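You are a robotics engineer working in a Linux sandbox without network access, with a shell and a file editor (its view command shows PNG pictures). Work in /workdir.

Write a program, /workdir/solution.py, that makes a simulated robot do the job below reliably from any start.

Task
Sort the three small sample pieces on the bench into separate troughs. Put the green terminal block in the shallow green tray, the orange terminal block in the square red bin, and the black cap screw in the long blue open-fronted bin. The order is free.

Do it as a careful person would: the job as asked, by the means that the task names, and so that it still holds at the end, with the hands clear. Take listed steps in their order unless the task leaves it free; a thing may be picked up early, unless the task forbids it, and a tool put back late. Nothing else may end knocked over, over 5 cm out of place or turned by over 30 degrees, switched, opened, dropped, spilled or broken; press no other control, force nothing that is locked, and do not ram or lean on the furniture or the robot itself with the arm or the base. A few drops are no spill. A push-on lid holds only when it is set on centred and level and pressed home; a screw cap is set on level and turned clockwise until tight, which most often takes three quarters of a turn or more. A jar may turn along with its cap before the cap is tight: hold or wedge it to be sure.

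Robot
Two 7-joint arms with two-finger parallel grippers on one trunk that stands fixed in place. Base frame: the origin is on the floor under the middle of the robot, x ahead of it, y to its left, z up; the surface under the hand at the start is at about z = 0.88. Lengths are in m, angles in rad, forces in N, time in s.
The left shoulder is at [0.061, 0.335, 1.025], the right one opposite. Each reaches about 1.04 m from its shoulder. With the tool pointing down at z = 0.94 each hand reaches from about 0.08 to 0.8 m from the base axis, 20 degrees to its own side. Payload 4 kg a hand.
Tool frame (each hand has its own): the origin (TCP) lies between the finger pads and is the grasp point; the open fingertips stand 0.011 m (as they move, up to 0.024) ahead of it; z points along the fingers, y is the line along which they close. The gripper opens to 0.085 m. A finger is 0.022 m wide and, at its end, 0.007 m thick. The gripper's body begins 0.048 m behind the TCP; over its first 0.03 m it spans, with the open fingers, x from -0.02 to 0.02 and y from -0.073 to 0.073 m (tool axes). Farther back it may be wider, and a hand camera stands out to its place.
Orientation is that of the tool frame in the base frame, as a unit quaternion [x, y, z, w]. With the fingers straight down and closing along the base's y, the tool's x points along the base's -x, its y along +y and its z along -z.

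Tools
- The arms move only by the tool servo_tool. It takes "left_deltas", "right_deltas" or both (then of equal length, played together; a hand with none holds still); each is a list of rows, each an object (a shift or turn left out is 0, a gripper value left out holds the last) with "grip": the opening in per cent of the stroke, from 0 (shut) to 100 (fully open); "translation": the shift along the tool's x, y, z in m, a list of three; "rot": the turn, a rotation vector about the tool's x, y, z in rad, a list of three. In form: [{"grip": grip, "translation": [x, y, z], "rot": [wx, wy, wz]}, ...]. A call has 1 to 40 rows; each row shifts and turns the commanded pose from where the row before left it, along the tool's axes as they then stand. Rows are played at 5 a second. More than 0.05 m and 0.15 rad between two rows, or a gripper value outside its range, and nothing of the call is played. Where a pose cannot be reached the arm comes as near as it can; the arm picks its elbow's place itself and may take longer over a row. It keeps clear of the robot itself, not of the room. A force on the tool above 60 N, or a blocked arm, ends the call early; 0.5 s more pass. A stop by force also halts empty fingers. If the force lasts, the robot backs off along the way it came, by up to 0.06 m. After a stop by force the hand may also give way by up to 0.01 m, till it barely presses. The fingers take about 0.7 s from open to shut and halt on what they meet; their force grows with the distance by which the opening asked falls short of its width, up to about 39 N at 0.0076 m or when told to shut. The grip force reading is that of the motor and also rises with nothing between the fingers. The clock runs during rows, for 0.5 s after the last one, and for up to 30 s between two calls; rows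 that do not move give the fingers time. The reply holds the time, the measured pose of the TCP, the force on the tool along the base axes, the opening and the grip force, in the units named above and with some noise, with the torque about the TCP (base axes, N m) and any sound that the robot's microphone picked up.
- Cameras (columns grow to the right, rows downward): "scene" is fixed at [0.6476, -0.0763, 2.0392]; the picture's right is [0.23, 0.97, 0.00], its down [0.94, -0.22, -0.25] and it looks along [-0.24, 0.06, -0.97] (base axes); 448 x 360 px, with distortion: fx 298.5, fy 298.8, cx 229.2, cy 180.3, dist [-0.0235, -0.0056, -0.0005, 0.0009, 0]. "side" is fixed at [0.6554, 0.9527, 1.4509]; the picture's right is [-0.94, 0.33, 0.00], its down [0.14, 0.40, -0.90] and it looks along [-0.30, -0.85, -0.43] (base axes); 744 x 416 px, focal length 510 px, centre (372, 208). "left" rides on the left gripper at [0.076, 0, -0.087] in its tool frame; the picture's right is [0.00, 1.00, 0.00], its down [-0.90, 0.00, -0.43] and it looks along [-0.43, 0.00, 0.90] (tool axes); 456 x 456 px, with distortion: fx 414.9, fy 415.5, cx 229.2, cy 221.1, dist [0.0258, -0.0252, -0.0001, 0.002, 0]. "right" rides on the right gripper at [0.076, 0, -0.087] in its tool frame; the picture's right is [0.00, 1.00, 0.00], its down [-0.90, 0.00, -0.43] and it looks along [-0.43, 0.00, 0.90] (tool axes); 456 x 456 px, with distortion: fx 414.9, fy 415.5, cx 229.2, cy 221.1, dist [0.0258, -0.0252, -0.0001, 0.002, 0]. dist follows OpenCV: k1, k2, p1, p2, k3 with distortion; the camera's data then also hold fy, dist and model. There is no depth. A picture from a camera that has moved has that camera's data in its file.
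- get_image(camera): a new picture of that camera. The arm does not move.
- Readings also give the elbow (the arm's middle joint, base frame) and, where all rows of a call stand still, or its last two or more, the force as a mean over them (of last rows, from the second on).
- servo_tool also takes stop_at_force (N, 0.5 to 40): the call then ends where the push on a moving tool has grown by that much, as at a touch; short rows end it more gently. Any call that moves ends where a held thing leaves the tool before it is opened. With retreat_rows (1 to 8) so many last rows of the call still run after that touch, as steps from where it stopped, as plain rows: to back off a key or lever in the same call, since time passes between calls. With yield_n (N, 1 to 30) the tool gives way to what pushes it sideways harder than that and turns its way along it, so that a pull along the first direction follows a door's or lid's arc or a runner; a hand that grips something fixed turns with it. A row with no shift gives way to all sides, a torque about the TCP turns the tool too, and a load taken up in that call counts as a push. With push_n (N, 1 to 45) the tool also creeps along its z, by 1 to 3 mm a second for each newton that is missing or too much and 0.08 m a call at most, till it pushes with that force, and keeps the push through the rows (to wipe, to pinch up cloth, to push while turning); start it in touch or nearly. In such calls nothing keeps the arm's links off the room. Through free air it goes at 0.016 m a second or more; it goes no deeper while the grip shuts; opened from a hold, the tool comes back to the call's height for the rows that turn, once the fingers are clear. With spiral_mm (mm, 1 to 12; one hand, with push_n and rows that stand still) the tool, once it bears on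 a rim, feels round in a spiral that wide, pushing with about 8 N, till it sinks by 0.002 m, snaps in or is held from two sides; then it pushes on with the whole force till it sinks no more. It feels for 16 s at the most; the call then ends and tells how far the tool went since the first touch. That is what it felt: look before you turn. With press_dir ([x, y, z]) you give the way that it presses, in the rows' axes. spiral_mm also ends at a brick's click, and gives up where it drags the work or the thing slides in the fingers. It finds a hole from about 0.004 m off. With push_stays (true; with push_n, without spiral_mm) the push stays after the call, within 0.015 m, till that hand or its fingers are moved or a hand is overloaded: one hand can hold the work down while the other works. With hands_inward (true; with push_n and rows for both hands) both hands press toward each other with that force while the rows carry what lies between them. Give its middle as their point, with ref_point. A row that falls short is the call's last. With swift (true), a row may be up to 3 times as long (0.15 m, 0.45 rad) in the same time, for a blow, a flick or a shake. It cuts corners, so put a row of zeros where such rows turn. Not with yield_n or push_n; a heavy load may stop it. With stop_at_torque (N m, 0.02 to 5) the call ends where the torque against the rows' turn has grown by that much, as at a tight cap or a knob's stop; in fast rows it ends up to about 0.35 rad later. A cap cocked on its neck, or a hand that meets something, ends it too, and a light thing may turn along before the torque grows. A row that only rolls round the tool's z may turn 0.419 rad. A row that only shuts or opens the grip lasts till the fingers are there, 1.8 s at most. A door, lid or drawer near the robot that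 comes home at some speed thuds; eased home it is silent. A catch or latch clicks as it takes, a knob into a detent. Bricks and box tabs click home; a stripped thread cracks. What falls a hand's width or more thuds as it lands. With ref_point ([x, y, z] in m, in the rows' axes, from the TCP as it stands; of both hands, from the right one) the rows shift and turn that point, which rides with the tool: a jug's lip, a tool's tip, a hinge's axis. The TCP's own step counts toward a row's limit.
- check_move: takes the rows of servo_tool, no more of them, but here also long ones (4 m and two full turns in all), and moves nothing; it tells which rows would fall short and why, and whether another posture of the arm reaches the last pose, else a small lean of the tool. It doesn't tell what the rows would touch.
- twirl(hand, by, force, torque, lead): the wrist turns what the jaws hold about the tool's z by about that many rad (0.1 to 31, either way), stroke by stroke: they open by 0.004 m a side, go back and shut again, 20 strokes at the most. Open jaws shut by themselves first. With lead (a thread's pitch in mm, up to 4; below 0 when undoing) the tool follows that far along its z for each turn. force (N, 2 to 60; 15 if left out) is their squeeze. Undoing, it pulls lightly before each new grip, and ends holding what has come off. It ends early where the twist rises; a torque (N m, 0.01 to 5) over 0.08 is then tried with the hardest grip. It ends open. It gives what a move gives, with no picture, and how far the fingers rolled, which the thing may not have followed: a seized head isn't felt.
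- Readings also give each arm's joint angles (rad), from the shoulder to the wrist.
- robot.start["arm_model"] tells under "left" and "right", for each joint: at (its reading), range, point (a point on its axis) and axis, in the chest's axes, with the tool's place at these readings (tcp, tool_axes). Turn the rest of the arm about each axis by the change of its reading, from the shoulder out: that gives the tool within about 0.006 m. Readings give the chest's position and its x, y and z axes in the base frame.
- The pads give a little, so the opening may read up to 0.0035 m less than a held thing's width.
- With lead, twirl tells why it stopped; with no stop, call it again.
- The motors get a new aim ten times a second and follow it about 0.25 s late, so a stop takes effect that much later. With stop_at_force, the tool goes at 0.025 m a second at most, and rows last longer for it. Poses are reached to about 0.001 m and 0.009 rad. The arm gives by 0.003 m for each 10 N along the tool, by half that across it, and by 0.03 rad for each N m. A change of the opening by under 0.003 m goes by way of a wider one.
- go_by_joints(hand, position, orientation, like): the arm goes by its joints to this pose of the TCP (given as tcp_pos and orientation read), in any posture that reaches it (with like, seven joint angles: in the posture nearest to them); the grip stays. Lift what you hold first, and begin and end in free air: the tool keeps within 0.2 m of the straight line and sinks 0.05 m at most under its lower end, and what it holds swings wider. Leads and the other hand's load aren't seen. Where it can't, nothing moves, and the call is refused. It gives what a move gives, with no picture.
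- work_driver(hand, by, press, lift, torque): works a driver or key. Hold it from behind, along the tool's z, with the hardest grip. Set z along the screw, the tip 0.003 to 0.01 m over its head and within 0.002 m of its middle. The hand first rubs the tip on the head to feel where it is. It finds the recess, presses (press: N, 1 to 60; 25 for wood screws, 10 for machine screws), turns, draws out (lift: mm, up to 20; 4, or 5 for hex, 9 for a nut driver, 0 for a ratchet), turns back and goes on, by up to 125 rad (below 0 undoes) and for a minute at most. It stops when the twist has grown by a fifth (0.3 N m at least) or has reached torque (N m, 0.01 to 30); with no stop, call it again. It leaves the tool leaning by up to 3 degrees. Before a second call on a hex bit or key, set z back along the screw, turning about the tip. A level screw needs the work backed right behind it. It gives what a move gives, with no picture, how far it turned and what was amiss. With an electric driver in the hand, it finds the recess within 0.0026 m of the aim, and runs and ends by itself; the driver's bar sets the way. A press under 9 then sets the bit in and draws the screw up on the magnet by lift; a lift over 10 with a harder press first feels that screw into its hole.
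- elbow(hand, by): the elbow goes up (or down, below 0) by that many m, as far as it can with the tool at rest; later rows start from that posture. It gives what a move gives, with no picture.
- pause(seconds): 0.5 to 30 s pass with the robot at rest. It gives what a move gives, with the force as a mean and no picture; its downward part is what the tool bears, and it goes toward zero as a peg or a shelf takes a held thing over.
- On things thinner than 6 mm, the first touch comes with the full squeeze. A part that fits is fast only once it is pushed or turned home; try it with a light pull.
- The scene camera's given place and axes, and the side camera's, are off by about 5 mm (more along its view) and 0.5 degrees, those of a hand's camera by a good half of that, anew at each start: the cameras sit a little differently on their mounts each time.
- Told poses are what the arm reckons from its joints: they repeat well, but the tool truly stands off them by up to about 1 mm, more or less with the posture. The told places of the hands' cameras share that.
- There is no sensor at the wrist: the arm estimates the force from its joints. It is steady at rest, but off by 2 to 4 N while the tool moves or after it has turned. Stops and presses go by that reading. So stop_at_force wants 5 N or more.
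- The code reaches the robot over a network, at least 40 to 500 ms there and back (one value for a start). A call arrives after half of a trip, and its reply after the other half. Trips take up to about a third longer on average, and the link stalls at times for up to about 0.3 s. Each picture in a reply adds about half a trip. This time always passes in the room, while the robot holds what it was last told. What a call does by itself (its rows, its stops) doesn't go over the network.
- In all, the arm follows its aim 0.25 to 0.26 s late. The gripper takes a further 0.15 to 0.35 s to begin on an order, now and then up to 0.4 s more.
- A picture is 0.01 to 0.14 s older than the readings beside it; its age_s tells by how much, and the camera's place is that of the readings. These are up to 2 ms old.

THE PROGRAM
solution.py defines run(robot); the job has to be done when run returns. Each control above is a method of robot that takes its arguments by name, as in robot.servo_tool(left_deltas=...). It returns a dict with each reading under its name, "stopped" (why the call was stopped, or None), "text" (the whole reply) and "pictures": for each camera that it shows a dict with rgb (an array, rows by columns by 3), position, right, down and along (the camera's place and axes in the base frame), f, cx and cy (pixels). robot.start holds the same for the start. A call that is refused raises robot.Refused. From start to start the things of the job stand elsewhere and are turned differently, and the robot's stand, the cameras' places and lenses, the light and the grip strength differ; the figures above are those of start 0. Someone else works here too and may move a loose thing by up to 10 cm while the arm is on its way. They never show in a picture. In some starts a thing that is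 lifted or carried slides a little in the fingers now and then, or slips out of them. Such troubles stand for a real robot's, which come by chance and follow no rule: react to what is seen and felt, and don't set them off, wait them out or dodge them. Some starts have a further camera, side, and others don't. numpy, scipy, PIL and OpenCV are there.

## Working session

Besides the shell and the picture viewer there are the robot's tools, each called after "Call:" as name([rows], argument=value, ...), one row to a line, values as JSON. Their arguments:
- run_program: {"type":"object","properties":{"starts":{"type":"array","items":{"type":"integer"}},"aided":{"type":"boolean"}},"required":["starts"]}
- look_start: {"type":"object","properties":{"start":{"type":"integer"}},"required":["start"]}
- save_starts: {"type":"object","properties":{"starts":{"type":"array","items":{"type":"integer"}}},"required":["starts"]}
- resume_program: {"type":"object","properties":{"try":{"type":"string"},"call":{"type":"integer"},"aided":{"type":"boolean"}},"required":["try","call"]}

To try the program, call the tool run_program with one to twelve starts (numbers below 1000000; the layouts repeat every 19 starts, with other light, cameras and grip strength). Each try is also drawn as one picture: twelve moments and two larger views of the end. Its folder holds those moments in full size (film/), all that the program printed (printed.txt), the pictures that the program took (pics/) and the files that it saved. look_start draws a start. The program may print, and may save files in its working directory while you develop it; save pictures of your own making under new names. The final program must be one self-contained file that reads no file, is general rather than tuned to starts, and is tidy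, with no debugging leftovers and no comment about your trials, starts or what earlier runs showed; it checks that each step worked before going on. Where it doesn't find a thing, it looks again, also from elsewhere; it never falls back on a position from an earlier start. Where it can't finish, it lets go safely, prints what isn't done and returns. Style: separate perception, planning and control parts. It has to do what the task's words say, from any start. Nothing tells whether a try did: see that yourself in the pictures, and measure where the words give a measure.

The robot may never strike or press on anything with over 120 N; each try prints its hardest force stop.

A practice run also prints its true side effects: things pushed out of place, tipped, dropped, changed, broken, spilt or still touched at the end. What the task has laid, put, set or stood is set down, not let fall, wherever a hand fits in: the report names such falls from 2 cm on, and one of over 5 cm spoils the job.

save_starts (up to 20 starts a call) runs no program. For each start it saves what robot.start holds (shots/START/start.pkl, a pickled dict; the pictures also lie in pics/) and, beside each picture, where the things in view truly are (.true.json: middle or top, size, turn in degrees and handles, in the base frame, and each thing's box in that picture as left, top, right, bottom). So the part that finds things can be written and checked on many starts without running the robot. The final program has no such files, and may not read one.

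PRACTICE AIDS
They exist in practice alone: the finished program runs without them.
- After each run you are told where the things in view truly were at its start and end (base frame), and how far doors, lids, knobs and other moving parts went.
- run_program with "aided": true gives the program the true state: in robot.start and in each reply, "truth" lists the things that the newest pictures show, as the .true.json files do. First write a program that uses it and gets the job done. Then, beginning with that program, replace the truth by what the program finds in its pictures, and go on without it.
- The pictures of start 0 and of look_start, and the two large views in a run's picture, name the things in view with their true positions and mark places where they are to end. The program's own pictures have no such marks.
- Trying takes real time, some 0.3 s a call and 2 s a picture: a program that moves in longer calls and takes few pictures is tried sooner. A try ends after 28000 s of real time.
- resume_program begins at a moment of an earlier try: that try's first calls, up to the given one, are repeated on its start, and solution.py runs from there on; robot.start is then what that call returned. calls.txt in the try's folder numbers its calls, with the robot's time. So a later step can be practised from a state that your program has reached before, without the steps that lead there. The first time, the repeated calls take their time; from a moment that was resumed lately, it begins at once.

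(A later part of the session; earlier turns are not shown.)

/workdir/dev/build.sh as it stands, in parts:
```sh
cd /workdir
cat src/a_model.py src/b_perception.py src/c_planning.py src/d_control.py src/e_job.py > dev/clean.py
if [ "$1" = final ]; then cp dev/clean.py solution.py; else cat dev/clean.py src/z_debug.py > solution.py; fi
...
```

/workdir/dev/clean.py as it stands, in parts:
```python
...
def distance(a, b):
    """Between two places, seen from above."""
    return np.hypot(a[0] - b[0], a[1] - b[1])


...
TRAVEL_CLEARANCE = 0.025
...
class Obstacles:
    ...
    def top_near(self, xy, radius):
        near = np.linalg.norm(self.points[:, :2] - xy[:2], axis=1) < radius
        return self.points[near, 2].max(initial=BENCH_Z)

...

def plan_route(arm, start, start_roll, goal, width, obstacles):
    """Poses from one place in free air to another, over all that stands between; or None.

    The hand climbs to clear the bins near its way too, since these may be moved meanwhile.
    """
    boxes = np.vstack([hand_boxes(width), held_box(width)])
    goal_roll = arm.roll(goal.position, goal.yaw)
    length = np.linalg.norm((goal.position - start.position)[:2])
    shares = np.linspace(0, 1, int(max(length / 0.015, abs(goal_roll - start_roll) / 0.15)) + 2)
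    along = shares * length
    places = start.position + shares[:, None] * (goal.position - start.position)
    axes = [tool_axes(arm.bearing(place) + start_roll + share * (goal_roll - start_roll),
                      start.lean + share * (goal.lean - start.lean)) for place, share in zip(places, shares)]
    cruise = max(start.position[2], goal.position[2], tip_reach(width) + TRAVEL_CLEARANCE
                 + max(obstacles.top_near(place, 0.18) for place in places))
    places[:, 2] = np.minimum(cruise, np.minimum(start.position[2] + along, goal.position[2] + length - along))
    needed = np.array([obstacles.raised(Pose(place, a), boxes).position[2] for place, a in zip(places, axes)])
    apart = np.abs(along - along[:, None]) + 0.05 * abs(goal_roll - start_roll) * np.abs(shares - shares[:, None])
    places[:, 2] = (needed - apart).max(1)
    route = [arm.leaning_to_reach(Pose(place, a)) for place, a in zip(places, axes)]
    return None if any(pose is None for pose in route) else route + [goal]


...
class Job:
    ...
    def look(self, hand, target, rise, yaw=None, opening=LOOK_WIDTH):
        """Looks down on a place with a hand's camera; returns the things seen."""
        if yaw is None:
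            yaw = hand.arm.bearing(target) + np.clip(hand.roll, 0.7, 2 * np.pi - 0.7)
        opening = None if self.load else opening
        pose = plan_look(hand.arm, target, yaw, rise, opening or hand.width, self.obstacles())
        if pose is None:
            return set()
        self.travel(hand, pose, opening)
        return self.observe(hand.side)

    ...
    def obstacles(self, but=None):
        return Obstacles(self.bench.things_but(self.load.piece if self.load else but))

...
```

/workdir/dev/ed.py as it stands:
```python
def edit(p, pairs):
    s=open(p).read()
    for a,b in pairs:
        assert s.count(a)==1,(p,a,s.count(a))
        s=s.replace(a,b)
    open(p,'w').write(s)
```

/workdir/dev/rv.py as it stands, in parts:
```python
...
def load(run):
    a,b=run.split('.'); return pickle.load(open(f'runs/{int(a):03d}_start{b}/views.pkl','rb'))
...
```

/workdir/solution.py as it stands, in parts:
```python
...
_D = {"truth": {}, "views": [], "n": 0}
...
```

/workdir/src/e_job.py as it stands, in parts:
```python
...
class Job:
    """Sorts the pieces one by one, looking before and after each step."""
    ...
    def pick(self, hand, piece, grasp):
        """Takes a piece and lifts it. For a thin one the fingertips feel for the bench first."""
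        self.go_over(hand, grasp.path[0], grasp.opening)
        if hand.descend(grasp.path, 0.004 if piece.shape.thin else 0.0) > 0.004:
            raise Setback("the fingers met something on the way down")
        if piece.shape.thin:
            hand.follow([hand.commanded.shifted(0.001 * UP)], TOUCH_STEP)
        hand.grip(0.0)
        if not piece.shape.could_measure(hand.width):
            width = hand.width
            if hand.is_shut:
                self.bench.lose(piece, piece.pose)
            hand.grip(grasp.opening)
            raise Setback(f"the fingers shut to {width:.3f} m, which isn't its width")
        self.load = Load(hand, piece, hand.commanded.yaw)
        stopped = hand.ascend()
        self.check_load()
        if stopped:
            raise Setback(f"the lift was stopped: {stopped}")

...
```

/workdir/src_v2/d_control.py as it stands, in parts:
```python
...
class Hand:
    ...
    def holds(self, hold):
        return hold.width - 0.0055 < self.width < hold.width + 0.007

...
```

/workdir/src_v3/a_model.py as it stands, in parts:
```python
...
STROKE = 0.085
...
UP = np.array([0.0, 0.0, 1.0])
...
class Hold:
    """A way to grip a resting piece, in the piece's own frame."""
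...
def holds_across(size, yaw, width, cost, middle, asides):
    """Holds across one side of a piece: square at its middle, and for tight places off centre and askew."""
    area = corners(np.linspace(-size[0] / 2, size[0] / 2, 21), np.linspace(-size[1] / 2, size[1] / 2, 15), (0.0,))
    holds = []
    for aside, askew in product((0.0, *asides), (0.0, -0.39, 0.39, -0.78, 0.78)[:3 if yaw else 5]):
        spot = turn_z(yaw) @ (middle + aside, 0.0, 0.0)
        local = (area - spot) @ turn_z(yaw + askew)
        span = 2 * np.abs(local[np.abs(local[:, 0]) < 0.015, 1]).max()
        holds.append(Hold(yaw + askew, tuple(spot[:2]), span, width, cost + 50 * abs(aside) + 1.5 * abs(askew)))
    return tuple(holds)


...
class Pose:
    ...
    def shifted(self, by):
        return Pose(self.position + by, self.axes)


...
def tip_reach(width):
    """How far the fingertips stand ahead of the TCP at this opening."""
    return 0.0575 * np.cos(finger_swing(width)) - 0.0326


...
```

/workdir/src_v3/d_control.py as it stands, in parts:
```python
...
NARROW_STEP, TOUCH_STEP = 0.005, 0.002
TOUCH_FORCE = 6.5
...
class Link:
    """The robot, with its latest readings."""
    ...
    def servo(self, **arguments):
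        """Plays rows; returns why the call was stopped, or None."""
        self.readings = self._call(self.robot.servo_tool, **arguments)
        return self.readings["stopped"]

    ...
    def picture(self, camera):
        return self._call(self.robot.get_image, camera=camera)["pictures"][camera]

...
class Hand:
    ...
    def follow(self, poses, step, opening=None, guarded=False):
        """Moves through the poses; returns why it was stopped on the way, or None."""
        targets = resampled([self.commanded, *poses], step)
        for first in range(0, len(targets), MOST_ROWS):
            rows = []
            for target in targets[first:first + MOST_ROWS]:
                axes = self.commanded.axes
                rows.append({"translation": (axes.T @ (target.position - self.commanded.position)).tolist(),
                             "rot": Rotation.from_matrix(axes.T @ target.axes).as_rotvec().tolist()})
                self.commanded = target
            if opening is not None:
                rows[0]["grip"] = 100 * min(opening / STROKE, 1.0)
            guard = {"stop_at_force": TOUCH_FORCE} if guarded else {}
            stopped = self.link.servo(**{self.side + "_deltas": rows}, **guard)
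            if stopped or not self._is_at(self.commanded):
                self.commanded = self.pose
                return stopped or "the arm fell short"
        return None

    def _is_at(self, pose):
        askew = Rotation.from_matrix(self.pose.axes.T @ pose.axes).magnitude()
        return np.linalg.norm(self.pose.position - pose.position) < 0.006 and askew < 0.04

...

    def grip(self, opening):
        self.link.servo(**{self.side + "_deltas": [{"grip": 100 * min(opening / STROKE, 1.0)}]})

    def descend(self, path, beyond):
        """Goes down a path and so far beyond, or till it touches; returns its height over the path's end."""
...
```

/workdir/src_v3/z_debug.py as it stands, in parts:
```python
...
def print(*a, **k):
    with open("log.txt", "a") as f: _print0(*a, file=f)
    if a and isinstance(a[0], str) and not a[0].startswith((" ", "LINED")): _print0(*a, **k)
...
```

```bash
cd /workdir; echo == 204; tail -12 runs/014_start204/log.txt | cut -c1-250; tail -12 runs/014_start204/calls.txt | cut -c1-250; python3 - <<'E'
import pickle
V=pickle.load(open('runs/014_start206/views.pkl','rb'))
for i,v in enumerate(V):
    print(i,v['n'],v['readings']['clock'],[ (t['centre'],t['yaw']) for t in v['truth'] if t['name']=='cap screw'])
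V=pickle.load(open('runs/014_start207/views.pkl','rb'))
for i,v in enumerate(V):
    if i>17: print(i,v['n'],v['readings']['clock'],[ (t['centre'],t['yaw']) for t in v['truth'] if t['name']=='terminal block' and t['centre'][1]<-.15])
E
grep -v '^   v' runs/014_start206/log.txt | cut -c1-200 | head -32
```

```text
== 204
     #168 t=268.8 left stop: stopped in row 9 (left hand): the force on the tool changed by as much as was asked; the commanded pose now li [0.4328, 0.133, 0.9042] [-0.8, 0.1, 0.9] w 0.0124 []
 descend #168 left to [0.434 0.133 0.906] lean 0.00: height -1.5 mm; lateral [-0.7  0.1] [-0.8, 0.1, 0.9] [ 0.3  0.4 -0.2  1.8  0.1  0.9 -0.9]
 grip #169 0.021 -> 0.0212
CASE base 0.0 aside 14 askew 0.78 roll 0.00 pitch 0.00 gap 6.0: held 12.8 -> 12.8, set down True True
   v26 #172 left bl[0.1 0.5 -0.2]
   v27 #174 left bl[-1.5 0.2 0.3]
 descend #177 left to [0.407 0.124 0.901] lean 0.00: height -2.1 mm; lateral [0.3 0.5] [-0.8, -0.1, 3.7] [ 0.   0.5 -0.7  1.9  0.4  0.9  1.1]
     #179 t=286.8 left stop: stopped in row 1 (left hand): the held thing left the tool; the commanded pose is now the measured one [0.4069, 0.1234, 0.9041] [-0.5, 0.7, 0.0] w 0.008 []
 grip #179 0.000 -> 0.0080
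CASE base 0.0 aside -7 askew 0.78 roll 0.00 pitch 0.00 gap 6.0: FAILED the lift was stopped: the arm fell short
     #182 t=292.4 straighten left [-0.05  0.37 -0.81  1.64  0.28  1.25  1.22] -> [ 0.55  0.26  0.02  1.66 -0.    1.23  1.5 ] [0.408, 0.1237, 1.0141] None
cpu 9 s
173 278.2 s servo_tool
174 278.3 s get_image
175 279.9 s servo_tool
176 281.8 s servo_tool
177 284.0 s servo_tool
178 285.0 s servo_tool
179 286.8 s servo_tool
180 288.4 s servo_tool
181 289.5 s servo_tool
182 292.4 s go_by_joints
183 294.8 s servo_tool
184 296.8 s servo_tool
0 0 0.0 [([0.482, -0.111, 0.886], -174.0)]
1 0 0.0 [([0.482, -0.111, 0.886], -174.0)]
2 0 0.0 [([0.482, -0.111, 0.886], -174.0)]
3 5 9.3 [([0.482, -0.111, 0.886], -174.0)]
4 8 14.7 [([0.482, -0.111, 0.886], -174.0)]
5 10 18.5 [([0.482, -0.111, 0.886], -174.0)]
6 12 22.2 [([0.482, -0.111, 0.886], -174.0)]
7 15 28.7 [([0.482, -0.111, 0.886], -174.0)]
8 17 30.3 [([0.482, -0.111, 0.886], -174.0)]
9 19 35.3 [([0.482, -0.111, 0.886], -174.0)]
10 29 52.5 [([0.395, -0.105, 0.886], 127.0)]
11 32 57.6 [([0.395, -0.105, 0.886], 127.0)]
12 34 61.2 [([0.395, -0.105, 0.886], 127.0)]
13 49 86.0 [([0.495, -0.12, 0.885], 129.0)]
14 51 88.7 [([0.495, -0.12, 0.885], 129.0)]
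15 64 111.3 [([0.374, -0.048, 0.886], 149.0)]
16 67 116.7 [([0.374, -0.048, 0.886], 149.0)]
17 69 121.6 [([0.374, -0.048, 0.886], 149.0)]
18 81 145.5 [([0.376, -0.038, 0.886], 117.0)]
19 84 151.1 [([0.376, -0.038, 0.886], 117.0)]
20 86 153.2 [([0.376, -0.038, 0.886], 117.0)]
21 101 178.3 [([0.481, -0.107, 0.885], 117.0)]
22 103 184.3 [([0.481, -0.107, 0.885], 117.0)]
23 118 209.3 [([0.478, -0.108, 0.885], 139.0)]
24 120 213.8 [([0.478, -0.108, 0.885], 139.0)]
25 135 238.8 [([0.481, -0.112, 0.885], 139.0)]
26 137 241.4 [([0.481, -0.112, 0.885], 139.0)]
27 152 267.6 [([0.485, -0.103, 0.885], 137.0)]
28 154 270.3 [([0.485, -0.103, 0.885], 137.0)]
18 88 137.5 [([0.372, -0.253, 0.893], -85.0)]
19 90 141.1 [([0.372, -0.253, 0.893], -85.0)]
20 104 164.2 [([0.375, -0.257, 0.893], -84.0)]
21 106 166.0 [([0.375, -0.257, 0.893], -84.0)]
22 114 179.4 [([0.347, -0.246, 0.893], -4.0)]
23 116 182.5 [([0.347, -0.246, 0.893], -4.0)]
24 118 184.5 [([0.347, -0.246, 0.893], -4.0)]
     #13 t=25.4 straighten right [ 0.91  0.44  0.7   1.29 -0.28  1.51 -0.54] -> [ 0.48  0.39  0.01  1.27 -0.    1.48 -0.78] [0.4808, -0.1109, 1.0732] None
 calibrated right [ 0.  -0.4  0. ]
 descend #22 right to [ 0.465 -0.113  0.908] lean 0.41: height -1.7 mm; lateral [-0.2  0. ] [-0.6, -2.2, 5.4] [ 0.6  0.3 -0.   2.1  0.5  0.4 -1. ]
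 grip #24 0.000 -> 0.0000
 grip #25 0.025 -> 0.0248
CASE base 0.0 aside 14 askew 0.00 roll 0.00 pitch 0.41 gap 6.0: FAILED the fingers shut to 0.000 m, which isn't its width
     #37 t=67.9 right stop: stopped in row 8 (right hand): the force on the tool changed by as much as was asked; the commanded pose now l [0.3943, -0.1033, 0.9063] [-0.4, 1.5, 1.3] w 0.0252 []
 descend #37 right to [ 0.394 -0.103  0.908] lean 0.41: height -1.6 mm; lateral [0.3 0. ] [-0.4, 1.5, 1.3] [ 0.3  0.5 -0.   1.8 -0.4  1.  -1. ]
 grip #39 0.000 -> 0.0124
     #45 t=81.4 right stop: stopped in row 5 (right hand): the force on the tool changed by as much as was asked; the commanded pose now l [0.4813, -0.1112, 0.9114] [0.4, -3.2, 1.1] w 0.0124 []
 descend #45 right to [ 0.482 -0.111  0.906] lean 0.00: height 5.7 mm; lateral [-0.4  0. ] [0.4, -3.2, 1.1] [ 0.5  0.5  0.1  1.6 -0.   1.  -1.4]
 grip #46 0.020 -> 0.0200
CASE base 0.0 aside 14 askew 0.00 roll 0.00 pitch -0.41 gap 6.0: held 12.4 -> 12.4, set down True True
 descend #54 right to [ 0.485 -0.11   0.906] lean 0.28: height -1.9 mm; lateral [ 0.3 -0.4] [-2.2, 1.5, 3.8] [ 0.7  0.5  0.1  1.8  0.3  0.8 -1.3]
 grip #56 0.000 -> 0.0124
 grip #61 0.008 -> 0.0080
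CASE base 0.0 aside 14 askew 0.39 roll 0.00 pitch 0.28 gap 6.0: FAILED it left the fingers
 descend #72 right to [ 0.384 -0.059  0.904] lean 0.41: height -1.9 mm; lateral [ 0.3 -0.4] [-0.9, -1.1, 5.6] [-0.2  0.5 -0.8  1.9 -0.   0.7  1.3]
 grip #74 0.000 -> 0.0000
 grip #75 0.059 -> 0.0596
CASE base 0.0 aside -7 askew -0.78 roll 0.00 pitch 0.41 gap 6.0: FAILED the fingers shut to 0.000 m, which isn't its width
     #78 t=140.2 straighten right [-0.24  0.38 -0.86  1.79 -0.12  0.96  1.32] -> [ 0.24  0.27 -0.21  1.8  -0.4   1.03  1.59] [0.3842, -0.0592, 0.9966] None
 descend #89 right to [ 0.376 -0.043  0.907] lean 0.11: height -2.0 mm; lateral [0.4 0.1] [-1.3, 0.3, 5.3] [ 0.5  0.4 -0.4  1.9  0.3  0.8  1. ]
 grip #91 0.000 -> 0.0076
     #97 t=173.8 right stop: stopped in row 8 (right hand): the force on the tool changed by as much as was asked; the commanded pose now l [0.4819, -0.1104, 0.9052] [0.0, -0.6, 1.9] w 0.0076 []
 descend #97 right to [ 0.482 -0.111  0.906] lean 0.00: height -0.7 mm; lateral [0.2 0.8] [0.0, -0.6, 1.9] [ 0.2  0.6 -0.4  1.6  0.2  1.   1.4]
 grip #98 0.016 -> 0.0152
CASE base 0.0 aside 0 askew 0.00 roll -0.11 pitch 0.00 gap 3.5: held 7.6 -> 7.6, set down True True
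 descend #106 right to [ 0.482 -0.112  0.907] lean 0.11: height -1.9 mm; lateral [ 0.3 -0.2] [-1.9, -0.2, 3.2] [ 0.6  0.5  0.2  1.7 -0.2  0.8 -1. ]
 grip #108 0.000 -> 0.0076
     #114 t=204.9 right stop: stopped in row 9 (right hand): the force on the tool changed by as much as was asked; the commanded pose now l [0.4823, -0.1121, 0.9055] [-1.3, -0.7, 0.8] w 0.0076 []
 descend #114 right to [ 0.482 -0.111  0.906] lean 0.00: height -0.4 mm; lateral [ 0.6 -0.9] [-1.3, -0.7, 0.8] [ 0.6  0.5  0.2  1.6 -0.1  1.  -1.1]
```

```bash
cd /workdir; python3 - <<'E'
import sys; sys.path.insert(0,'dev')
from ed import edit
edit('src/a_model.py', [('''        holds.append(Hold(yaw + askew, tuple(spot[:2]), span, width, cost + 50 * abs(aside) + 1.5 * abs(askew)))
''','''        risk = 50 * abs(aside) + 1.5 * abs(askew) + 600 * abs(aside * askew)
        holds.append(Hold(yaw + askew, tuple(spot[:2]), span, width, cost + risk))
''')])
edit('src/d_control.py', [('''            if opening is not None:
                rows[0]["grip"] = 100 * min(opening / STROKE, 1.0)
            guard = {"stop_at_force": TOUCH_FORCE} if guarded else {}
            stopped = self.link.servo(**{self.side + "_deltas": rows}, **guard)
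            if stopped or not self._is_at(self.commanded):
                self.commanded = self.pose
                return stopped or "the arm fell short"
        return None
''','''            stopped = self._play(rows, opening, guarded)
            if stopped:
                return stopped
        return None

    def grip(self, opening):
        """Shuts or opens the fingers. A piece that shifts between them may stop the call, so it tries twice."""
        if self._play([{}], opening):
            self._play([{}], opening)

    def _play(self, rows, opening, guarded=False):
        if opening is not None:
            rows[0]["grip"] = 100 * min(opening / STROKE, 1.0)
        guard = {"stop_at_force": TOUCH_FORCE} if guarded else {}
        stopped = self.link.servo(**{self.side + "_deltas": rows}, **guard)
        if not stopped and not self._is_at(self.commanded):
            stopped = "the arm fell short"
        if stopped:
            self.commanded = self.pose
        return stopped
'''),('''    def grip(self, opening):
        self.link.servo(**{self.side + "_deltas": [{"grip": 100 * min(opening / STROKE, 1.0)}]})

''','')])
edit('src/e_job.py', [('''            hand.follow([hand.commanded.shifted(0.001 * UP)], TOUCH_STEP)
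''','''            growth = tip_reach(0.0) - tip_reach(grasp.opening)
            hand.follow([hand.commanded.shifted((0.001 + growth / 2) * UP)], TOUCH_STEP)
''')])
E
cat > dev/x_slip.py <<'E'

# ---- stress test: open the fingers on the way ----
_J = {}
_init0 = Job.__init__
def _init(self, robot):
    _init0(self, robot); _J["job"] = self; _J["n"] = {}
    _J["rng"] = np.random.default_rng(int(abs(1e4 * sum(robot.start["left_tcp_pos"]) + 1e4 * robot.start["pictures"]["scene"]["f"])) % 100000)
Job.__init__ = _init
_servo0 = Link.servo
def _servo(self, **a):
    job, rng = _J["job"], _J["rng"]
    if job.load and "stop_at_force" not in a:
        rows = a.get(job.load.hand.side + "_deltas", []); name = job.load.piece.name
        level = sum(np.hypot(*r.get("translation", (0, 0, 0))[:2]) for r in rows)
        if len(rows) > 5 and level > 0.08 and _J["n"].get(name, 0) < 1 and rng.random() < 0.8:
            _J["n"][name] = _J["n"].get(name, 0) + 1
            k = int(rng.integers(0, max(1, len(rows) - 5)))
            rows[k]["grip"] = 100 * (job.load.hand.width + 0.008) / STROKE; rows[min(k + 3, len(rows) - 1)]["grip"] = 0.0
            r = _servo0(self, **a)
            r = _servo0(self, **{job.load.hand.side + "_deltas": [{"grip": 0.0}]}) or r
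            self.picture("scene")
            print("DROPPED", name, "row", k, "of", len(rows), [(t["centre"], t["yaw"]) for t in _D["raw"] if t["name"] == ("cap screw" if "screw" in name else "terminal block")])
            return r
    return _servo0(self, **a)
Link.servo = _servo
E
sh dev/build.sh; cat dev/x_slip.py >> solution.py; python3 -c "import solution"
```

```text
1581 solution.py
```

Call:
run_program(starts=[212,213,214,215,216,217,218,219], aided=true)

```text
start 212: the program ran to its end; ended at 534 s after 342 calls; force stops 0; side effects: none; picture: runs/015_start212/film.png
truly, at the start (base frame, m): terminal block middle [0.37, 0.106, 0.893], turned 169.0 degrees; green pass tray middle [0.65, 0.011, 0.902], turned 2.0 degrees; terminal block middle [0.581, -0.137, 0.893], turned 46.0 degrees; red reject bin middle [0.623, -0.317, 0.92], turned -93.0 degrees; cap screw middle [0.382, -0.031, 0.886], turned 3.0 degrees; screw bin middle [0.495, 0.357, 0.942], turned 155.0 degrees
truly, at the end (base frame, m): terminal block middle [0.652, 0.013, 0.897], turned 91.0 degrees; green pass tray middle [0.65, 0.011, 0.902], turned 2.0 degrees; terminal block middle [0.624, -0.324, 0.897], turned -4.0 degrees; red reject bin middle [0.623, -0.317, 0.92], turned -93.0 degrees; cap screw middle [0.228, 0.053, 0.05], turned 37.0 degrees; screw bin middle [0.495, 0.357, 0.942], turned 155.0 degrees
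truly, parts that move: top drawer slides from 0 (shut) to 420 (open) mm: 0 at the start, 0 to 0 on the way, 0 at the end; zero button slides from 0 (shut) to 4 (open) mm: -0 at the start, -0 to -0 on the way, -0 at the end; home button slides from 0 (shut) to 4 (open) mm: -0 at the start, -0 to -0 on the way, -0 at the end; shuttle button slides from 0 (shut) to 4 (open) mm: -0 at the start, -0 to -0 on the way, -0 at the end; index button slides from 0 (shut) to 4 (open) mm: -0 at the start, -0 to -0 on the way, -0 at the end; emergency stop slides from 0 (shut) to 9 (open) mm: 0 at the start, 0 to 0 on the way, 0 at the end; station button slides from 0 (shut) to 4 (open) mm: -0 at the start, -0 to -0 on the way, -0 at the end; lane dial turns from 0 (shut) to 120 (open) degrees: 0 at the start, 0 to 0 on the way, 0 at the end
DROPPED green terminal block row 2 of 11 [([0.446, 0.08, 0.893], 164.0), ([0.581, -0.137, 0.893], 46.0)]
green terminal block: it left the fingers
DROPPED black cap screw row 2 of 9 [([0.226, 0.056, 0.05], 25.0)]
black cap screw: it left the fingers
black cap screw: the black cap screw is nowhere to be seen
black cap screw: it isn't where it was seen
black cap screw: the black cap screw is nowhere to be seen
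black cap screw: the black cap screw is nowhere to be seen
black cap screw: the black cap screw is nowhere to be seen
green terminal block is in the green tray
orange terminal block is in the red bin
NOT DONE: black cap screw is not known to be in the blue bin
cpu 27 s

start 213: the program ran to its end; ended at 146 s after 85 calls; force stops 0; side effects: block was dropped, not set down; terminal block was let fall 16 cm into its place; picture: runs/015_start213/film.png
truly, at the start (base frame, m): terminal block middle [0.415, -0.012, 0.893], turned -177.0 degrees; green pass tray middle [0.597, -0.053, 0.902], turned -3.0 degrees; terminal block middle [0.367, -0.144, 0.893], turned 69.0 degrees; red reject bin middle [0.598, -0.316, 0.92], turned 70.0 degrees; cap screw middle [0.37, 0.217, 0.886], turned 88.0 degrees; screw bin middle [0.67, 0.259, 0.942], turned 3.0 degrees
truly, at the end (base frame, m): terminal block middle [0.499, -0.032, 0.897], turned 105.0 degrees; green pass tray middle [0.597, -0.053, 0.902], turned -3.0 degrees; terminal block middle [0.597, -0.317, 0.897], turned 70.0 degrees; red reject bin middle [0.598, -0.316, 0.92], turned 70.0 degrees; cap screw middle [0.672, 0.237, 0.89], turned 92.0 degrees; screw bin middle [0.67, 0.259, 0.942], turned 3.0 degrees
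truly, parts that move: top drawer slides from 0 (shut) to 420 (open) mm: 0 at the start, 0 to 0 on the way, 0 at the end; middle drawer slides from 0 (shut) to 420 (open) mm: 0 at the start, 0 to 0 on the way, 0 at the end; parts scale tare button slides from 0 (shut) to 2 (open) mm: -0 at the start, -0 to -0 on the way, -0 at the end; zero button slides from 0 (shut) to 4 (open) mm: -0 at the start, -0 to -0 on the way, -0 at the end; home button slides from 0 (shut) to 4 (open) mm: -0 at the start, -0 to -0 on the way, -0 at the end; shuttle button slides from 0 (shut) to 4 (open) mm: -0 at the start, -0 to -0 on the way, -0 at the end; emergency stop slides from 0 (shut) to 9 (open) mm: 0 at the start, 0 to 0 on the way, 0 at the end; index button slides from 0 (shut) to 4 (open) mm: -0 at the start, -0 to -0 on the way, -0 at the end
DROPPED green terminal block row 5 of 13 [([0.499, -0.032, 0.897], 105.0), ([0.597, -0.317, 0.897], 70.0)]
green terminal block: it left the fingers
green terminal block is in the green tray
orange terminal block is in the red bin
black cap screw is in the blue bin
cpu 13 s

start 214: the program ran to its end; ended at 254 s after 161 calls; force stops 0; side effects: none; picture: runs/015_start214/film.png
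truly, at the start (base frame, m): terminal block middle [0.488, 0.029, 0.893], turned 123.0 degrees; green pass tray middle [0.659, 0.069, 0.902], turned 87.0 degrees; terminal block middle [0.409, -0.251, 0.893], turned -172.0 degrees; red reject bin middle [0.645, -0.263, 0.92], turned 1.0 degrees; cap screw middle [0.346, -0.052, 0.886], turned 105.0 degrees; screw bin middle [0.459, 0.351, 0.942], turned -66.0 degrees
truly, at the end (base frame, m): terminal block middle [0.668, 0.066, 0.897], turned 177.0 degrees; green pass tray middle [0.659, 0.069, 0.902], turned 87.0 degrees; terminal block middle [0.646, -0.262, 0.897], turned -179.0 degrees; red reject bin middle [0.645, -0.263, 0.92], turned 1.0 degrees; cap screw middle [0.44, 0.344, 0.889], turned 23.0 degrees; screw bin middle [0.459, 0.351, 0.942], turned -66.0 degrees
truly, parts that move: top drawer slides from 0 (shut) to 420 (open) mm: 0 at the start, 0 to 0 on the way, 0 at the end; parts scale tare button slides from 0 (shut) to 2 (open) mm: -0 at the start, -0 to -0 on the way, -0 at the end; zero button slides from 0 (shut) to 4 (open) mm: -0 at the start, -0 to -0 on the way, -0 at the end
DROPPED orange terminal block row 2 of 9 [([0.488, 0.029, 0.893], 123.0), ([0.485, -0.212, 0.893], -179.0)]
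orange terminal block: it left the fingers
DROPPED green terminal block row 0 of 8 [([0.526, 0.041, 0.893], 144.0), ([0.485, -0.212, 0.893], -179.0)]
green terminal block: it left the fingers
black cap screw: the fingers shut to 0.000 m, which isn't its width
DROPPED black cap screw row 1 of 9 [([0.436, -0.311, 0.886], -40.0)]
black cap screw: it left the fingers
green terminal block is in the green tray
orange terminal block is in the red bin
black cap screw is in the blue bin
cpu 18 s

start 215: the program ran to its end; ended at 247 s after 139 calls; force stops 0; side effects: none; picture: runs/015_start215/film.png
truly, at the start (base frame, m): terminal block middle [0.35, 0.2, 0.893], turned 175.0 degrees; green pass tray middle [0.546, -0.003, 0.902], turned 5.0 degrees; terminal block middle [0.462, -0.303, 0.893], turned -158.0 degrees; red reject bin middle [0.636, -0.343, 0.92], turned -97.0 degrees; cap screw middle [0.373, -0.012, 0.886], turned -93.0 degrees; screw bin middle [0.741, 0.263, 0.942], turned 172.0 degrees
truly, at the end (base frame, m): terminal block middle [0.546, -0.003, 0.897], turned -174.0 degrees; green pass tray middle [0.546, -0.003, 0.902], turned 5.0 degrees; terminal block middle [0.637, -0.343, 0.897], turned -97.0 degrees; red reject bin middle [0.636, -0.343, 0.92], turned -97.0 degrees; cap screw middle [0.731, 0.269, 0.89], turned 81.0 degrees; screw bin middle [0.741, 0.263, 0.942], turned 172.0 degrees
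truly, parts that move: parts scale tare button slides from 0 (shut) to 2 (open) mm: -0 at the start, -0 to -0 on the way, -0 at the end; top drawer slides from 0 (shut) to 420 (open) mm: 0 at the start, 0 to 0 on the way, 0 at the end; middle drawer slides from 0 (shut) to 420 (open) mm: 0 at the start, 0 to 0 on the way, 0 at the end; zero button slides from 0 (shut) to 4 (open) mm: -0 at the start, -0 to -0 on the way, -0 at the end; home button slides from 0 (shut) to 4 (open) mm: -0 at the start, -0 to -0 on the way, -0 at the end; shuttle button slides from 0 (shut) to 4 (open) mm: -0 at the start, -0 to -0 on the way, -0 at the end; index button slides from 0 (shut) to 4 (open) mm: -0 at the start, -0 to -0 on the way, -0 at the end; degreaser spray bottle trigger turns from 0 (shut) to 20 (open) degrees: -0 at the start, -0 to -0 on the way, -0 at the end
orange terminal block: the fingers shut to 0.000 m, which isn't its width
DROPPED green terminal block row 4 of 11 [([0.438, 0.112, 0.893], 178.0), ([0.445, -0.377, 0.893], -138.0)]
green terminal block: it left the fingers
DROPPED black cap screw row 2 of 9 [([0.472, 0.028, 0.89], 112.0)]
black cap screw: it left the fingers
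black cap screw: it left the fingers
green terminal block is in the green tray
orange terminal block is in the red bin
black cap screw is in the blue bin
cpu 20 s

start 216: the program ran to its end; ended at 214 s after 133 calls; force stops 0; side effects: none; picture: runs/015_start216/film.png
truly, at the start (base frame, m): terminal block middle [0.4, 0.257, 0.893], turned 77.0 degrees; green pass tray middle [0.616, -0.076, 0.902], turned -177.0 degrees; terminal block middle [0.348, -0.061, 0.893], turned -114.0 degrees; red reject bin middle [0.45, -0.325, 0.92], turned -176.0 degrees; cap screw middle [0.394, -0.101, 0.886], turned 101.0 degrees; screw bin middle [0.722, 0.221, 0.942], turned 129.0 degrees
truly, at the end (base frame, m): terminal block middle [0.618, -0.086, 0.897], turned 93.0 degrees; green pass tray middle [0.616, -0.076, 0.902], turned -177.0 degrees; terminal block middle [0.45, -0.325, 0.897], turned -176.0 degrees; red reject bin middle [0.45, -0.325, 0.92], turned -176.0 degrees; cap screw middle [0.698, 0.2, 0.889], turned -141.0 degrees; screw bin middle [0.722, 0.221, 0.942], turned 129.0 degrees
truly, parts that move: test fixture clamp turns from 90 (shut) to 0 (open) degrees: 0 at the start, 0 to 0 on the way, 0 at the end; parts scale tare button slides from 0 (shut) to 2 (open) mm: -0 at the start, -0 to -0 on the way, -0 at the end; home button slides from 0 (shut) to 4 (open) mm: -0 at the start, -0 to -0 on the way, -0 at the end; zero button slides from 0 (shut) to 4 (open) mm: -0 at the start, -0 to -0 on the way, -0 at the end; shuttle button slides from 0 (shut) to 4 (open) mm: -0 at the start, -0 to -0 on the way, -0 at the end; index button slides from 0 (shut) to 4 (open) mm: -0 at the start, -0 to -0 on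 the way, -0 at the end; top drawer slides from 0 (shut) to 420 (open) mm: 0 at the start, 0 to 0 on the way, 0 at the end; emergency stop slides from 0 (shut) to 9 (open) mm: 0 at the start, 0 to 0 on the way, 0 at the end
DROPPED green terminal block row 0 of 6 [([0.55, 0.041, 0.893], 97.0), ([0.348, -0.061, 0.893], -114.0)]
green terminal block: it left the fingers
DROPPED black cap screw row 0 of 10 [([0.444, -0.084, 0.886], -158.0)]
black cap screw: it left the fingers
green terminal block is in the green tray
orange terminal block is in the red bin
black cap screw is in the blue bin
cpu 12 s

start 217: the program ran to its end; ended at 535 s after 283 calls; force stops 0; side effects: block on the floor; picture: runs/015_start217/film.png
truly, at the start (base frame, m): terminal block middle [0.473, 0.22, 0.893], turned -94.0 degrees; green pass tray middle [0.681, 0.056, 0.902], turned -79.0 degrees; terminal block middle [0.448, -0.12, 0.893], turned -40.0 degrees; red reject bin middle [0.697, -0.258, 0.92], turned -3.0 degrees; cap screw middle [0.559, -0.191, 0.886], turned -68.0 degrees; screw bin middle [0.645, 0.353, 0.942], turned -4.0 degrees
truly, at the end (base frame, m): terminal block middle [0.279, 0.09, 0.018], turned -62.0 degrees; green pass tray middle [0.681, 0.056, 0.902], turned -79.0 degrees; terminal block middle [0.697, -0.258, 0.897], turned -92.0 degrees; red reject bin middle [0.697, -0.258, 0.92], turned -3.0 degrees; cap screw middle [0.642, 0.327, 0.89], turned 86.0 degrees; screw bin middle [0.645, 0.353, 0.942], turned -4.0 degrees
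truly, parts that move: top drawer slides from 0 (shut) to 420 (open) mm: 0 at the start, 0 to 0 on the way, 0 at the end; middle drawer slides from 0 (shut) to 420 (open) mm: 0 at the start, 0 to 0 on the way, 0 at the end; parts scale tare button slides from 0 (shut) to 2 (open) mm: -0 at the start, -0 to -0 on the way, -0 at the end; zero button slides from 0 (shut) to 4 (open) mm: -0 at the start, -0 to -0 on the way, -0 at the end; home button slides from 0 (shut) to 4 (open) mm: -0 at the start, -0 to -0 on the way, -0 at the end; shuttle button slides from 0 (shut) to 4 (open) mm: -0 at the start, -0 to -0 on the way, -0 at the end; emergency stop slides from 0 (shut) to 9 (open) mm: 0 at the start, 0 to 0 on the way, 0 at the end; test fixture clamp turns from 90 (shut) to 0 (open) degrees: 0 at the start, 0 to 0 on the way, 0 at the end
green terminal block: the fingers shut to 0.000 m, which isn't its width
DROPPED green terminal block row 1 of 11 [([0.279, 0.09, 0.018], -62.0), ([0.697, -0.258, 0.897], -92.0)]
green terminal block: it left the fingers
DROPPED black cap screw row 1 of 9 [([0.534, -0.124, 0.886], -49.0)]
black cap screw: it left the fingers
green terminal block: it isn't where it was seen
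green terminal block: the green terminal block is nowhere to be seen
green terminal block: the green terminal block is nowhere to be seen
green terminal block: the green terminal block is nowhere to be seen
NOT DONE: green terminal block is not known to be in the green tray
orange terminal block is in the red bin
black cap screw is in the blue bin
cpu 35 s

start 218: the program ran to its end; ended at 254 s after 153 calls; force stops 0; side effects: none; picture: runs/015_start218/film.png
truly, at the start (base frame, m): terminal block middle [0.337, -0.01, 0.893], turned -54.0 degrees; green pass tray middle [0.606, 0.021, 0.902], turned 128.0 degrees; terminal block middle [0.307, 0.071, 0.893], turned -178.0 degrees; red reject bin middle [0.598, -0.258, 0.92], turned -174.0 degrees; cap screw middle [0.4, -0.196, 0.886], turned -169.0 degrees; screw bin middle [0.53, 0.494, 0.942], turned 4.0 degrees
truly, at the end (base frame, m): terminal block middle [0.607, 0.021, 0.897], turned -52.0 degrees; green pass tray middle [0.606, 0.021, 0.902], turned 128.0 degrees; terminal block middle [0.598, -0.258, 0.897], turned 96.0 degrees; red reject bin middle [0.598, -0.258, 0.92], turned -174.0 degrees; cap screw middle [0.533, 0.467, 0.889], turned -85.0 degrees; screw bin middle [0.53, 0.494, 0.942], turned 4.0 degrees
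truly, parts that move: top drawer slides from 0 (shut) to 420 (open) mm: 0 at the start, 0 to 0 on the way, 0 at the end; middle drawer slides from 0 (shut) to 420 (open) mm: 0 at the start, 0 to 0 on the way, 0 at the end; parts scale tare button slides from 0 (shut) to 2 (open) mm: -0 at the start, -0 to -0 on the way, -0 at the end; zero button slides from 0 (shut) to 4 (open) mm: -0 at the start, -0 to -0 on the way, -0 at the end; home button slides from 0 (shut) to 4 (open) mm: -0 at the start, -0 to -0 on the way, -0 at the end; shuttle button slides from 0 (shut) to 4 (open) mm: -0 at the start, -0 to -0 on the way, -0 at the end; index button slides from 0 (shut) to 4 (open) mm: -0 at the start, -0 to -0 on the way, -0 at the end; test fixture clamp pad slides from 0 (shut) to 3 (open) mm: -0 at the start, -0 to -0 on the way, -0 at the end
DROPPED green terminal block row 2 of 10 [([0.43, 0.014, 0.893], -60.0), ([0.307, 0.071, 0.893], -178.0)]
green terminal block: it left the fingers
DROPPED orange terminal block row 1 of 8 [([0.43, 0.014, 0.893], -60.0), ([0.348, 0.025, 0.893], 171.0)]
orange terminal block: it left the fingers
DROPPED black cap screw row 0 of 9 [([0.438, -0.143, 0.886], 163.0)]
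black cap screw: it left the fingers
green terminal block is in the green tray
orange terminal block is in the red bin
black cap screw is in the blue bin
cpu 12 s

start 219: the program ran to its end; ended at 267 s after 160 calls; force stops 0; side effects: none; picture: runs/015_start219/film.png
truly, at the start (base frame, m): terminal block middle [0.412, 0.274, 0.893], turned -32.0 degrees; green pass tray middle [0.6, 0.04, 0.902], turned 4.0 degrees; terminal block middle [0.586, -0.14, 0.893], turned 126.0 degrees; red reject bin middle [0.57, -0.317, 0.92], turned -95.0 degrees; cap screw middle [0.339, 0.032, 0.886], turned 50.0 degrees; screw bin middle [0.689, 0.336, 0.942], turned -24.0 degrees
truly, at the end (base frame, m): terminal block middle [0.6, 0.05, 0.897], turned -86.0 degrees; green pass tray middle [0.6, 0.04, 0.902], turned 4.0 degrees; terminal block middle [0.569, -0.314, 0.897], turned 129.0 degrees; red reject bin middle [0.57, -0.317, 0.92], turned -95.0 degrees; cap screw middle [0.687, 0.33, 0.889], turned 66.0 degrees; screw bin middle [0.689, 0.336, 0.942], turned -24.0 degrees
truly, parts that move: test fixture clamp pad slides from 0 (shut) to 3 (open) mm: -0 at the start, -0 to -0 on the way, -0 at the end; test fixture clamp turns from 90 (shut) to 0 (open) degrees: 0 at the start, 0 to 0 on the way, 0 at the end; parts scale tare button slides from 0 (shut) to 2 (open) mm: -0 at the start, -0 to -0 on the way, -0 at the end; zero button slides from 0 (shut) to 4 (open) mm: -0 at the start, -0 to -0 on the way, -0 at the end; top drawer slides from 0 (shut) to 420 (open) mm: 0 at the start, 0 to 0 on the way, 0 at the end; home button slides from 0 (shut) to 4 (open) mm: -0 at the start, -0 to -0 on the way, -0 at the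 end; shuttle button slides from 0 (shut) to 4 (open) mm: -0 at the start, -0 to -0 on the way, -0 at the end; emergency stop slides from 0 (shut) to 9 (open) mm: 0 at the start, 0 to 0 on the way, 0 at the end
green terminal block: the fingers shut to 0.000 m, which isn't its width
DROPPED orange terminal block row 2 of 8 [([0.431, 0.188, 0.893], -36.0), ([0.563, -0.18, 0.893], 127.0)]
orange terminal block: it left the fingers
DROPPED green terminal block row 2 of 9 [([0.566, 0.241, 0.893], -116.0), ([0.563, -0.18, 0.893], 127.0)]
green terminal block: it left the fingers
DROPPED black cap screw row 1 of 9 [([0.356, -0.032, 0.886], 5.0)]
black cap screw: it left the fingers
green terminal block is in the green tray
orange terminal block is in the red bin
black cap screw is in the blue bin
cpu 24 s
```

```bash
cd /workdir; n=$(grep -n "DROPPED black" runs/015_start215/log.txt | cut -d: -f1); sed -n "$n,\$p" runs/015_start215/log.txt | cut -c1-190; echo; n=$(grep -n "DROPPED green" runs/015_start213/log.txt | cut -d: -f1); sed -n "$n,$((n+6))p" runs/015_start213/log.txt | cut -c1-190
```

```text
DROPPED black cap screw row 2 of 9 [([0.472, 0.028, 0.89], 112.0)]
 grip #107 0.008 -> 0.0080
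black cap screw: it left the fingers
   v31 #110 scene grB[1.8 -1.9 -0.2] reB[0.0 -0.9 0.8] blB[5.3 4.3 1.1]
   v32 #111 scene grB[1.8 -1.9 -0.2] reB[0.0 -0.9 0.8] blB[5.3 4.3 1.1] bl[-7.3 2.1 0.2]
     #112 t=193.7 straighten left [ 0.04 -0.19  0.6   1.58  0.11  1.72 -2.13] -> [-0.7  -0.14  0.03  1.57  0.    1.71 -1.96] [0.2495, 0.5, 1.1746] None
   v33 #115 left grB[-0.3 -1.7 -0.4] bl[-0.6 -1.0 -0.0]
   v34 #116 scene grB[-0.3 -1.7 -0.4] reB[0.0 -0.9 0.8] blB[5.3 4.3 1.1]
     #117 t=202.8 straighten left [ 0.3   0.55 -0.64  1.13  0.31  1.56 -2.19] -> [ 0.64  0.47  0.01  1.14 -0.01  1.53 -1.95] [0.4651, 0.0296, 1.0768] None
   v35 #119 left grB[1.3 -2.0 -0.5] bl[0.5 -0.7 -0.6]
   v36 #120 scene grB[1.3 -2.0 -0.5] reB[0.0 -0.9 0.8] blB[5.3 4.3 1.1]
LINED UP black cap screw left open 31 askew 0 off 5 lean 0.11 clear 13.7 cost 1.91
     #123 t=214.7 left stop: stopped in row 8 (left hand): the force on the tool changed by as much as was asked; the commanded pose now li [0.4759, 0.023, 0.9095] [0.8, 1.1, 0.9] w 0.0304 [
 descend #123 left to [0.476 0.023 0.91 ] lean 0.11: height -0.9 mm; lateral [-0.2 -0.4] [0.8, 1.1, 0.9] [ 0.3  0.7 -0.6  1.4  0.3  1.2  0.4]
 grip #125 0.000 -> 0.0080
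     #128 t=223.3 left stop: None [0.7307, 0.2936, 1.0935] [0.2, 2.5, 2.3] w 0.0 ['heard: thud']
 grip #129 0.008 -> 0.0080
black cap screw: it left the fingers
     #131 t=229.9 straighten left [-0.55  0.36 -0.7   1.08  0.24  1.65  1.45] -> [-0.07  0.29  0.09  1.1  -0.05  1.63  1.67] [0.5246, 0.3819, 1.1743] None
   v37 #133 scene grB[1.3 -2.0 -0.5] reB[0.0 -0.9 0.8] blB[5.3 4.3 1.1] bl[-8.0 5.8 -3.2]
   v38 #136 left blB[1.3 1.0 0.3] bl[0.8 -0.4 0.6]
LINED UP black cap screw None
   v39 #139 scene grB[1.3 -2.0 -0.5] reB[0.0 -0.9 0.8] blB[1.3 1.0 0.3]
green terminal block is in the green tray
orange terminal block is in the red bin
black cap screw is in the blue bin
cpu 20 s

DROPPED green terminal block row 5 of 13 [([0.499, -0.032, 0.897], 105.0), ([0.597, -0.317, 0.897], 70.0)]
 grip #47 0.008 -> 0.0080
green terminal block: it left the fingers
   v14 #51 scene grB[3.1 -0.2 0.2] reB[-0.4 0.7 -0.3] blB[1.2 -0.9 -0.8] gr[-2.4 0.1 -14.7] bl[-2.7 -1.3 0.2]
   v15 #53 left blB[0.1 -5.4 -0.2] bl[-2.9 -0.6 -0.7]
   v16 #55 left bl[-0.2 -2.5 -0.9]
   v17 #57 left bl[1.5 -0.0 -1.0]
```

```bash
cd /workdir; python3 - <<'E'
import sys; sys.path.insert(0,'dev')
from ed import edit
edit('src/c_planning.py', [('''def plan_route(arm, start, start_roll, goal, width, obstacles):
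    """Poses from one place in free air to another, over all that stands between; or None.

    The hand climbs to clear the bins near its way too, since these may be moved meanwhile.
    """
''','''def plan_route(arm, start, start_roll, goal, width, obstacles, laden):
    """Poses from one place in free air to another, over all that stands between; or None.

    The hand climbs to clear the bins near its way too, since these may be moved meanwhile.
    A laden hand climbs as late as it can, so that a piece that slips doesn't fall far.
    """
'''),('''    cruise = max(start.position[2], goal.position[2], tip_reach(width) + TRAVEL_CLEARANCE
                 + max(obstacles.top_near(place, 0.18) for place in places))
    places[:, 2] = np.minimum(cruise, np.minimum(start.position[2] + along, goal.position[2] + length - along))
''','''    start_z, goal_z = start.position[2], goal.position[2]
    over = np.array([obstacles.top_near(place, 0.18) for place in places]) + tip_reach(width) + TRAVEL_CLEARANCE
    cruise = np.maximum.accumulate(over.clip(start_z)) if laden else max(start_z, goal_z, over.max())
    places[:-1, 2] = np.minimum(cruise, np.minimum(start_z + along, goal_z + length - along))[:-1]
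''')])
edit('src/e_job.py', [('''                               self.obstacles())
            if route is None:''','''                               self.obstacles(), self.load is not None)
            if route is None:''')])
E
grep -n "plan_route" dev/*.py | grep -v clean.py
cat > dev/x_relay.py <<'E'

# ---- test: force a relay for every piece; with some starts no place at all ----
_J = {"done": set()}
_put0 = Job.put_in_bin
def _put(self):
    name = self.load.piece.name
    if name not in _J["done"] or _J["never"] and "screw" in name:
        _J["done"].add(name); return False
    return _put0(self)
Job.put_in_bin = _put
_init0 = Job.__init__
def _init(self, robot):
    _init0(self, robot); _J["done"] = set()
    _J["never"] = distance([t for t in robot.start["truth"] if t["name"] == "cap screw"][0]["centre"], (0.558, -0.078)) < 0.01
Job.__init__ = _init
_relay0 = plan_relay
def plan_relay(arms, piece, *a):
    t0 = _time.process_time()
    r = None if _J["never"] and "screw" in piece.name else _relay0(arms, piece, *a)
    print("RELAY", piece.name, r and r.path[-1].position.round(3), "cpu %.1f" % (_time.process_time() - t0))
    return r
E
sh dev/build.sh; cat dev/x_relay.py >> solution.py; python3 -c "import solution"
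```

```text
1583 solution.py
```

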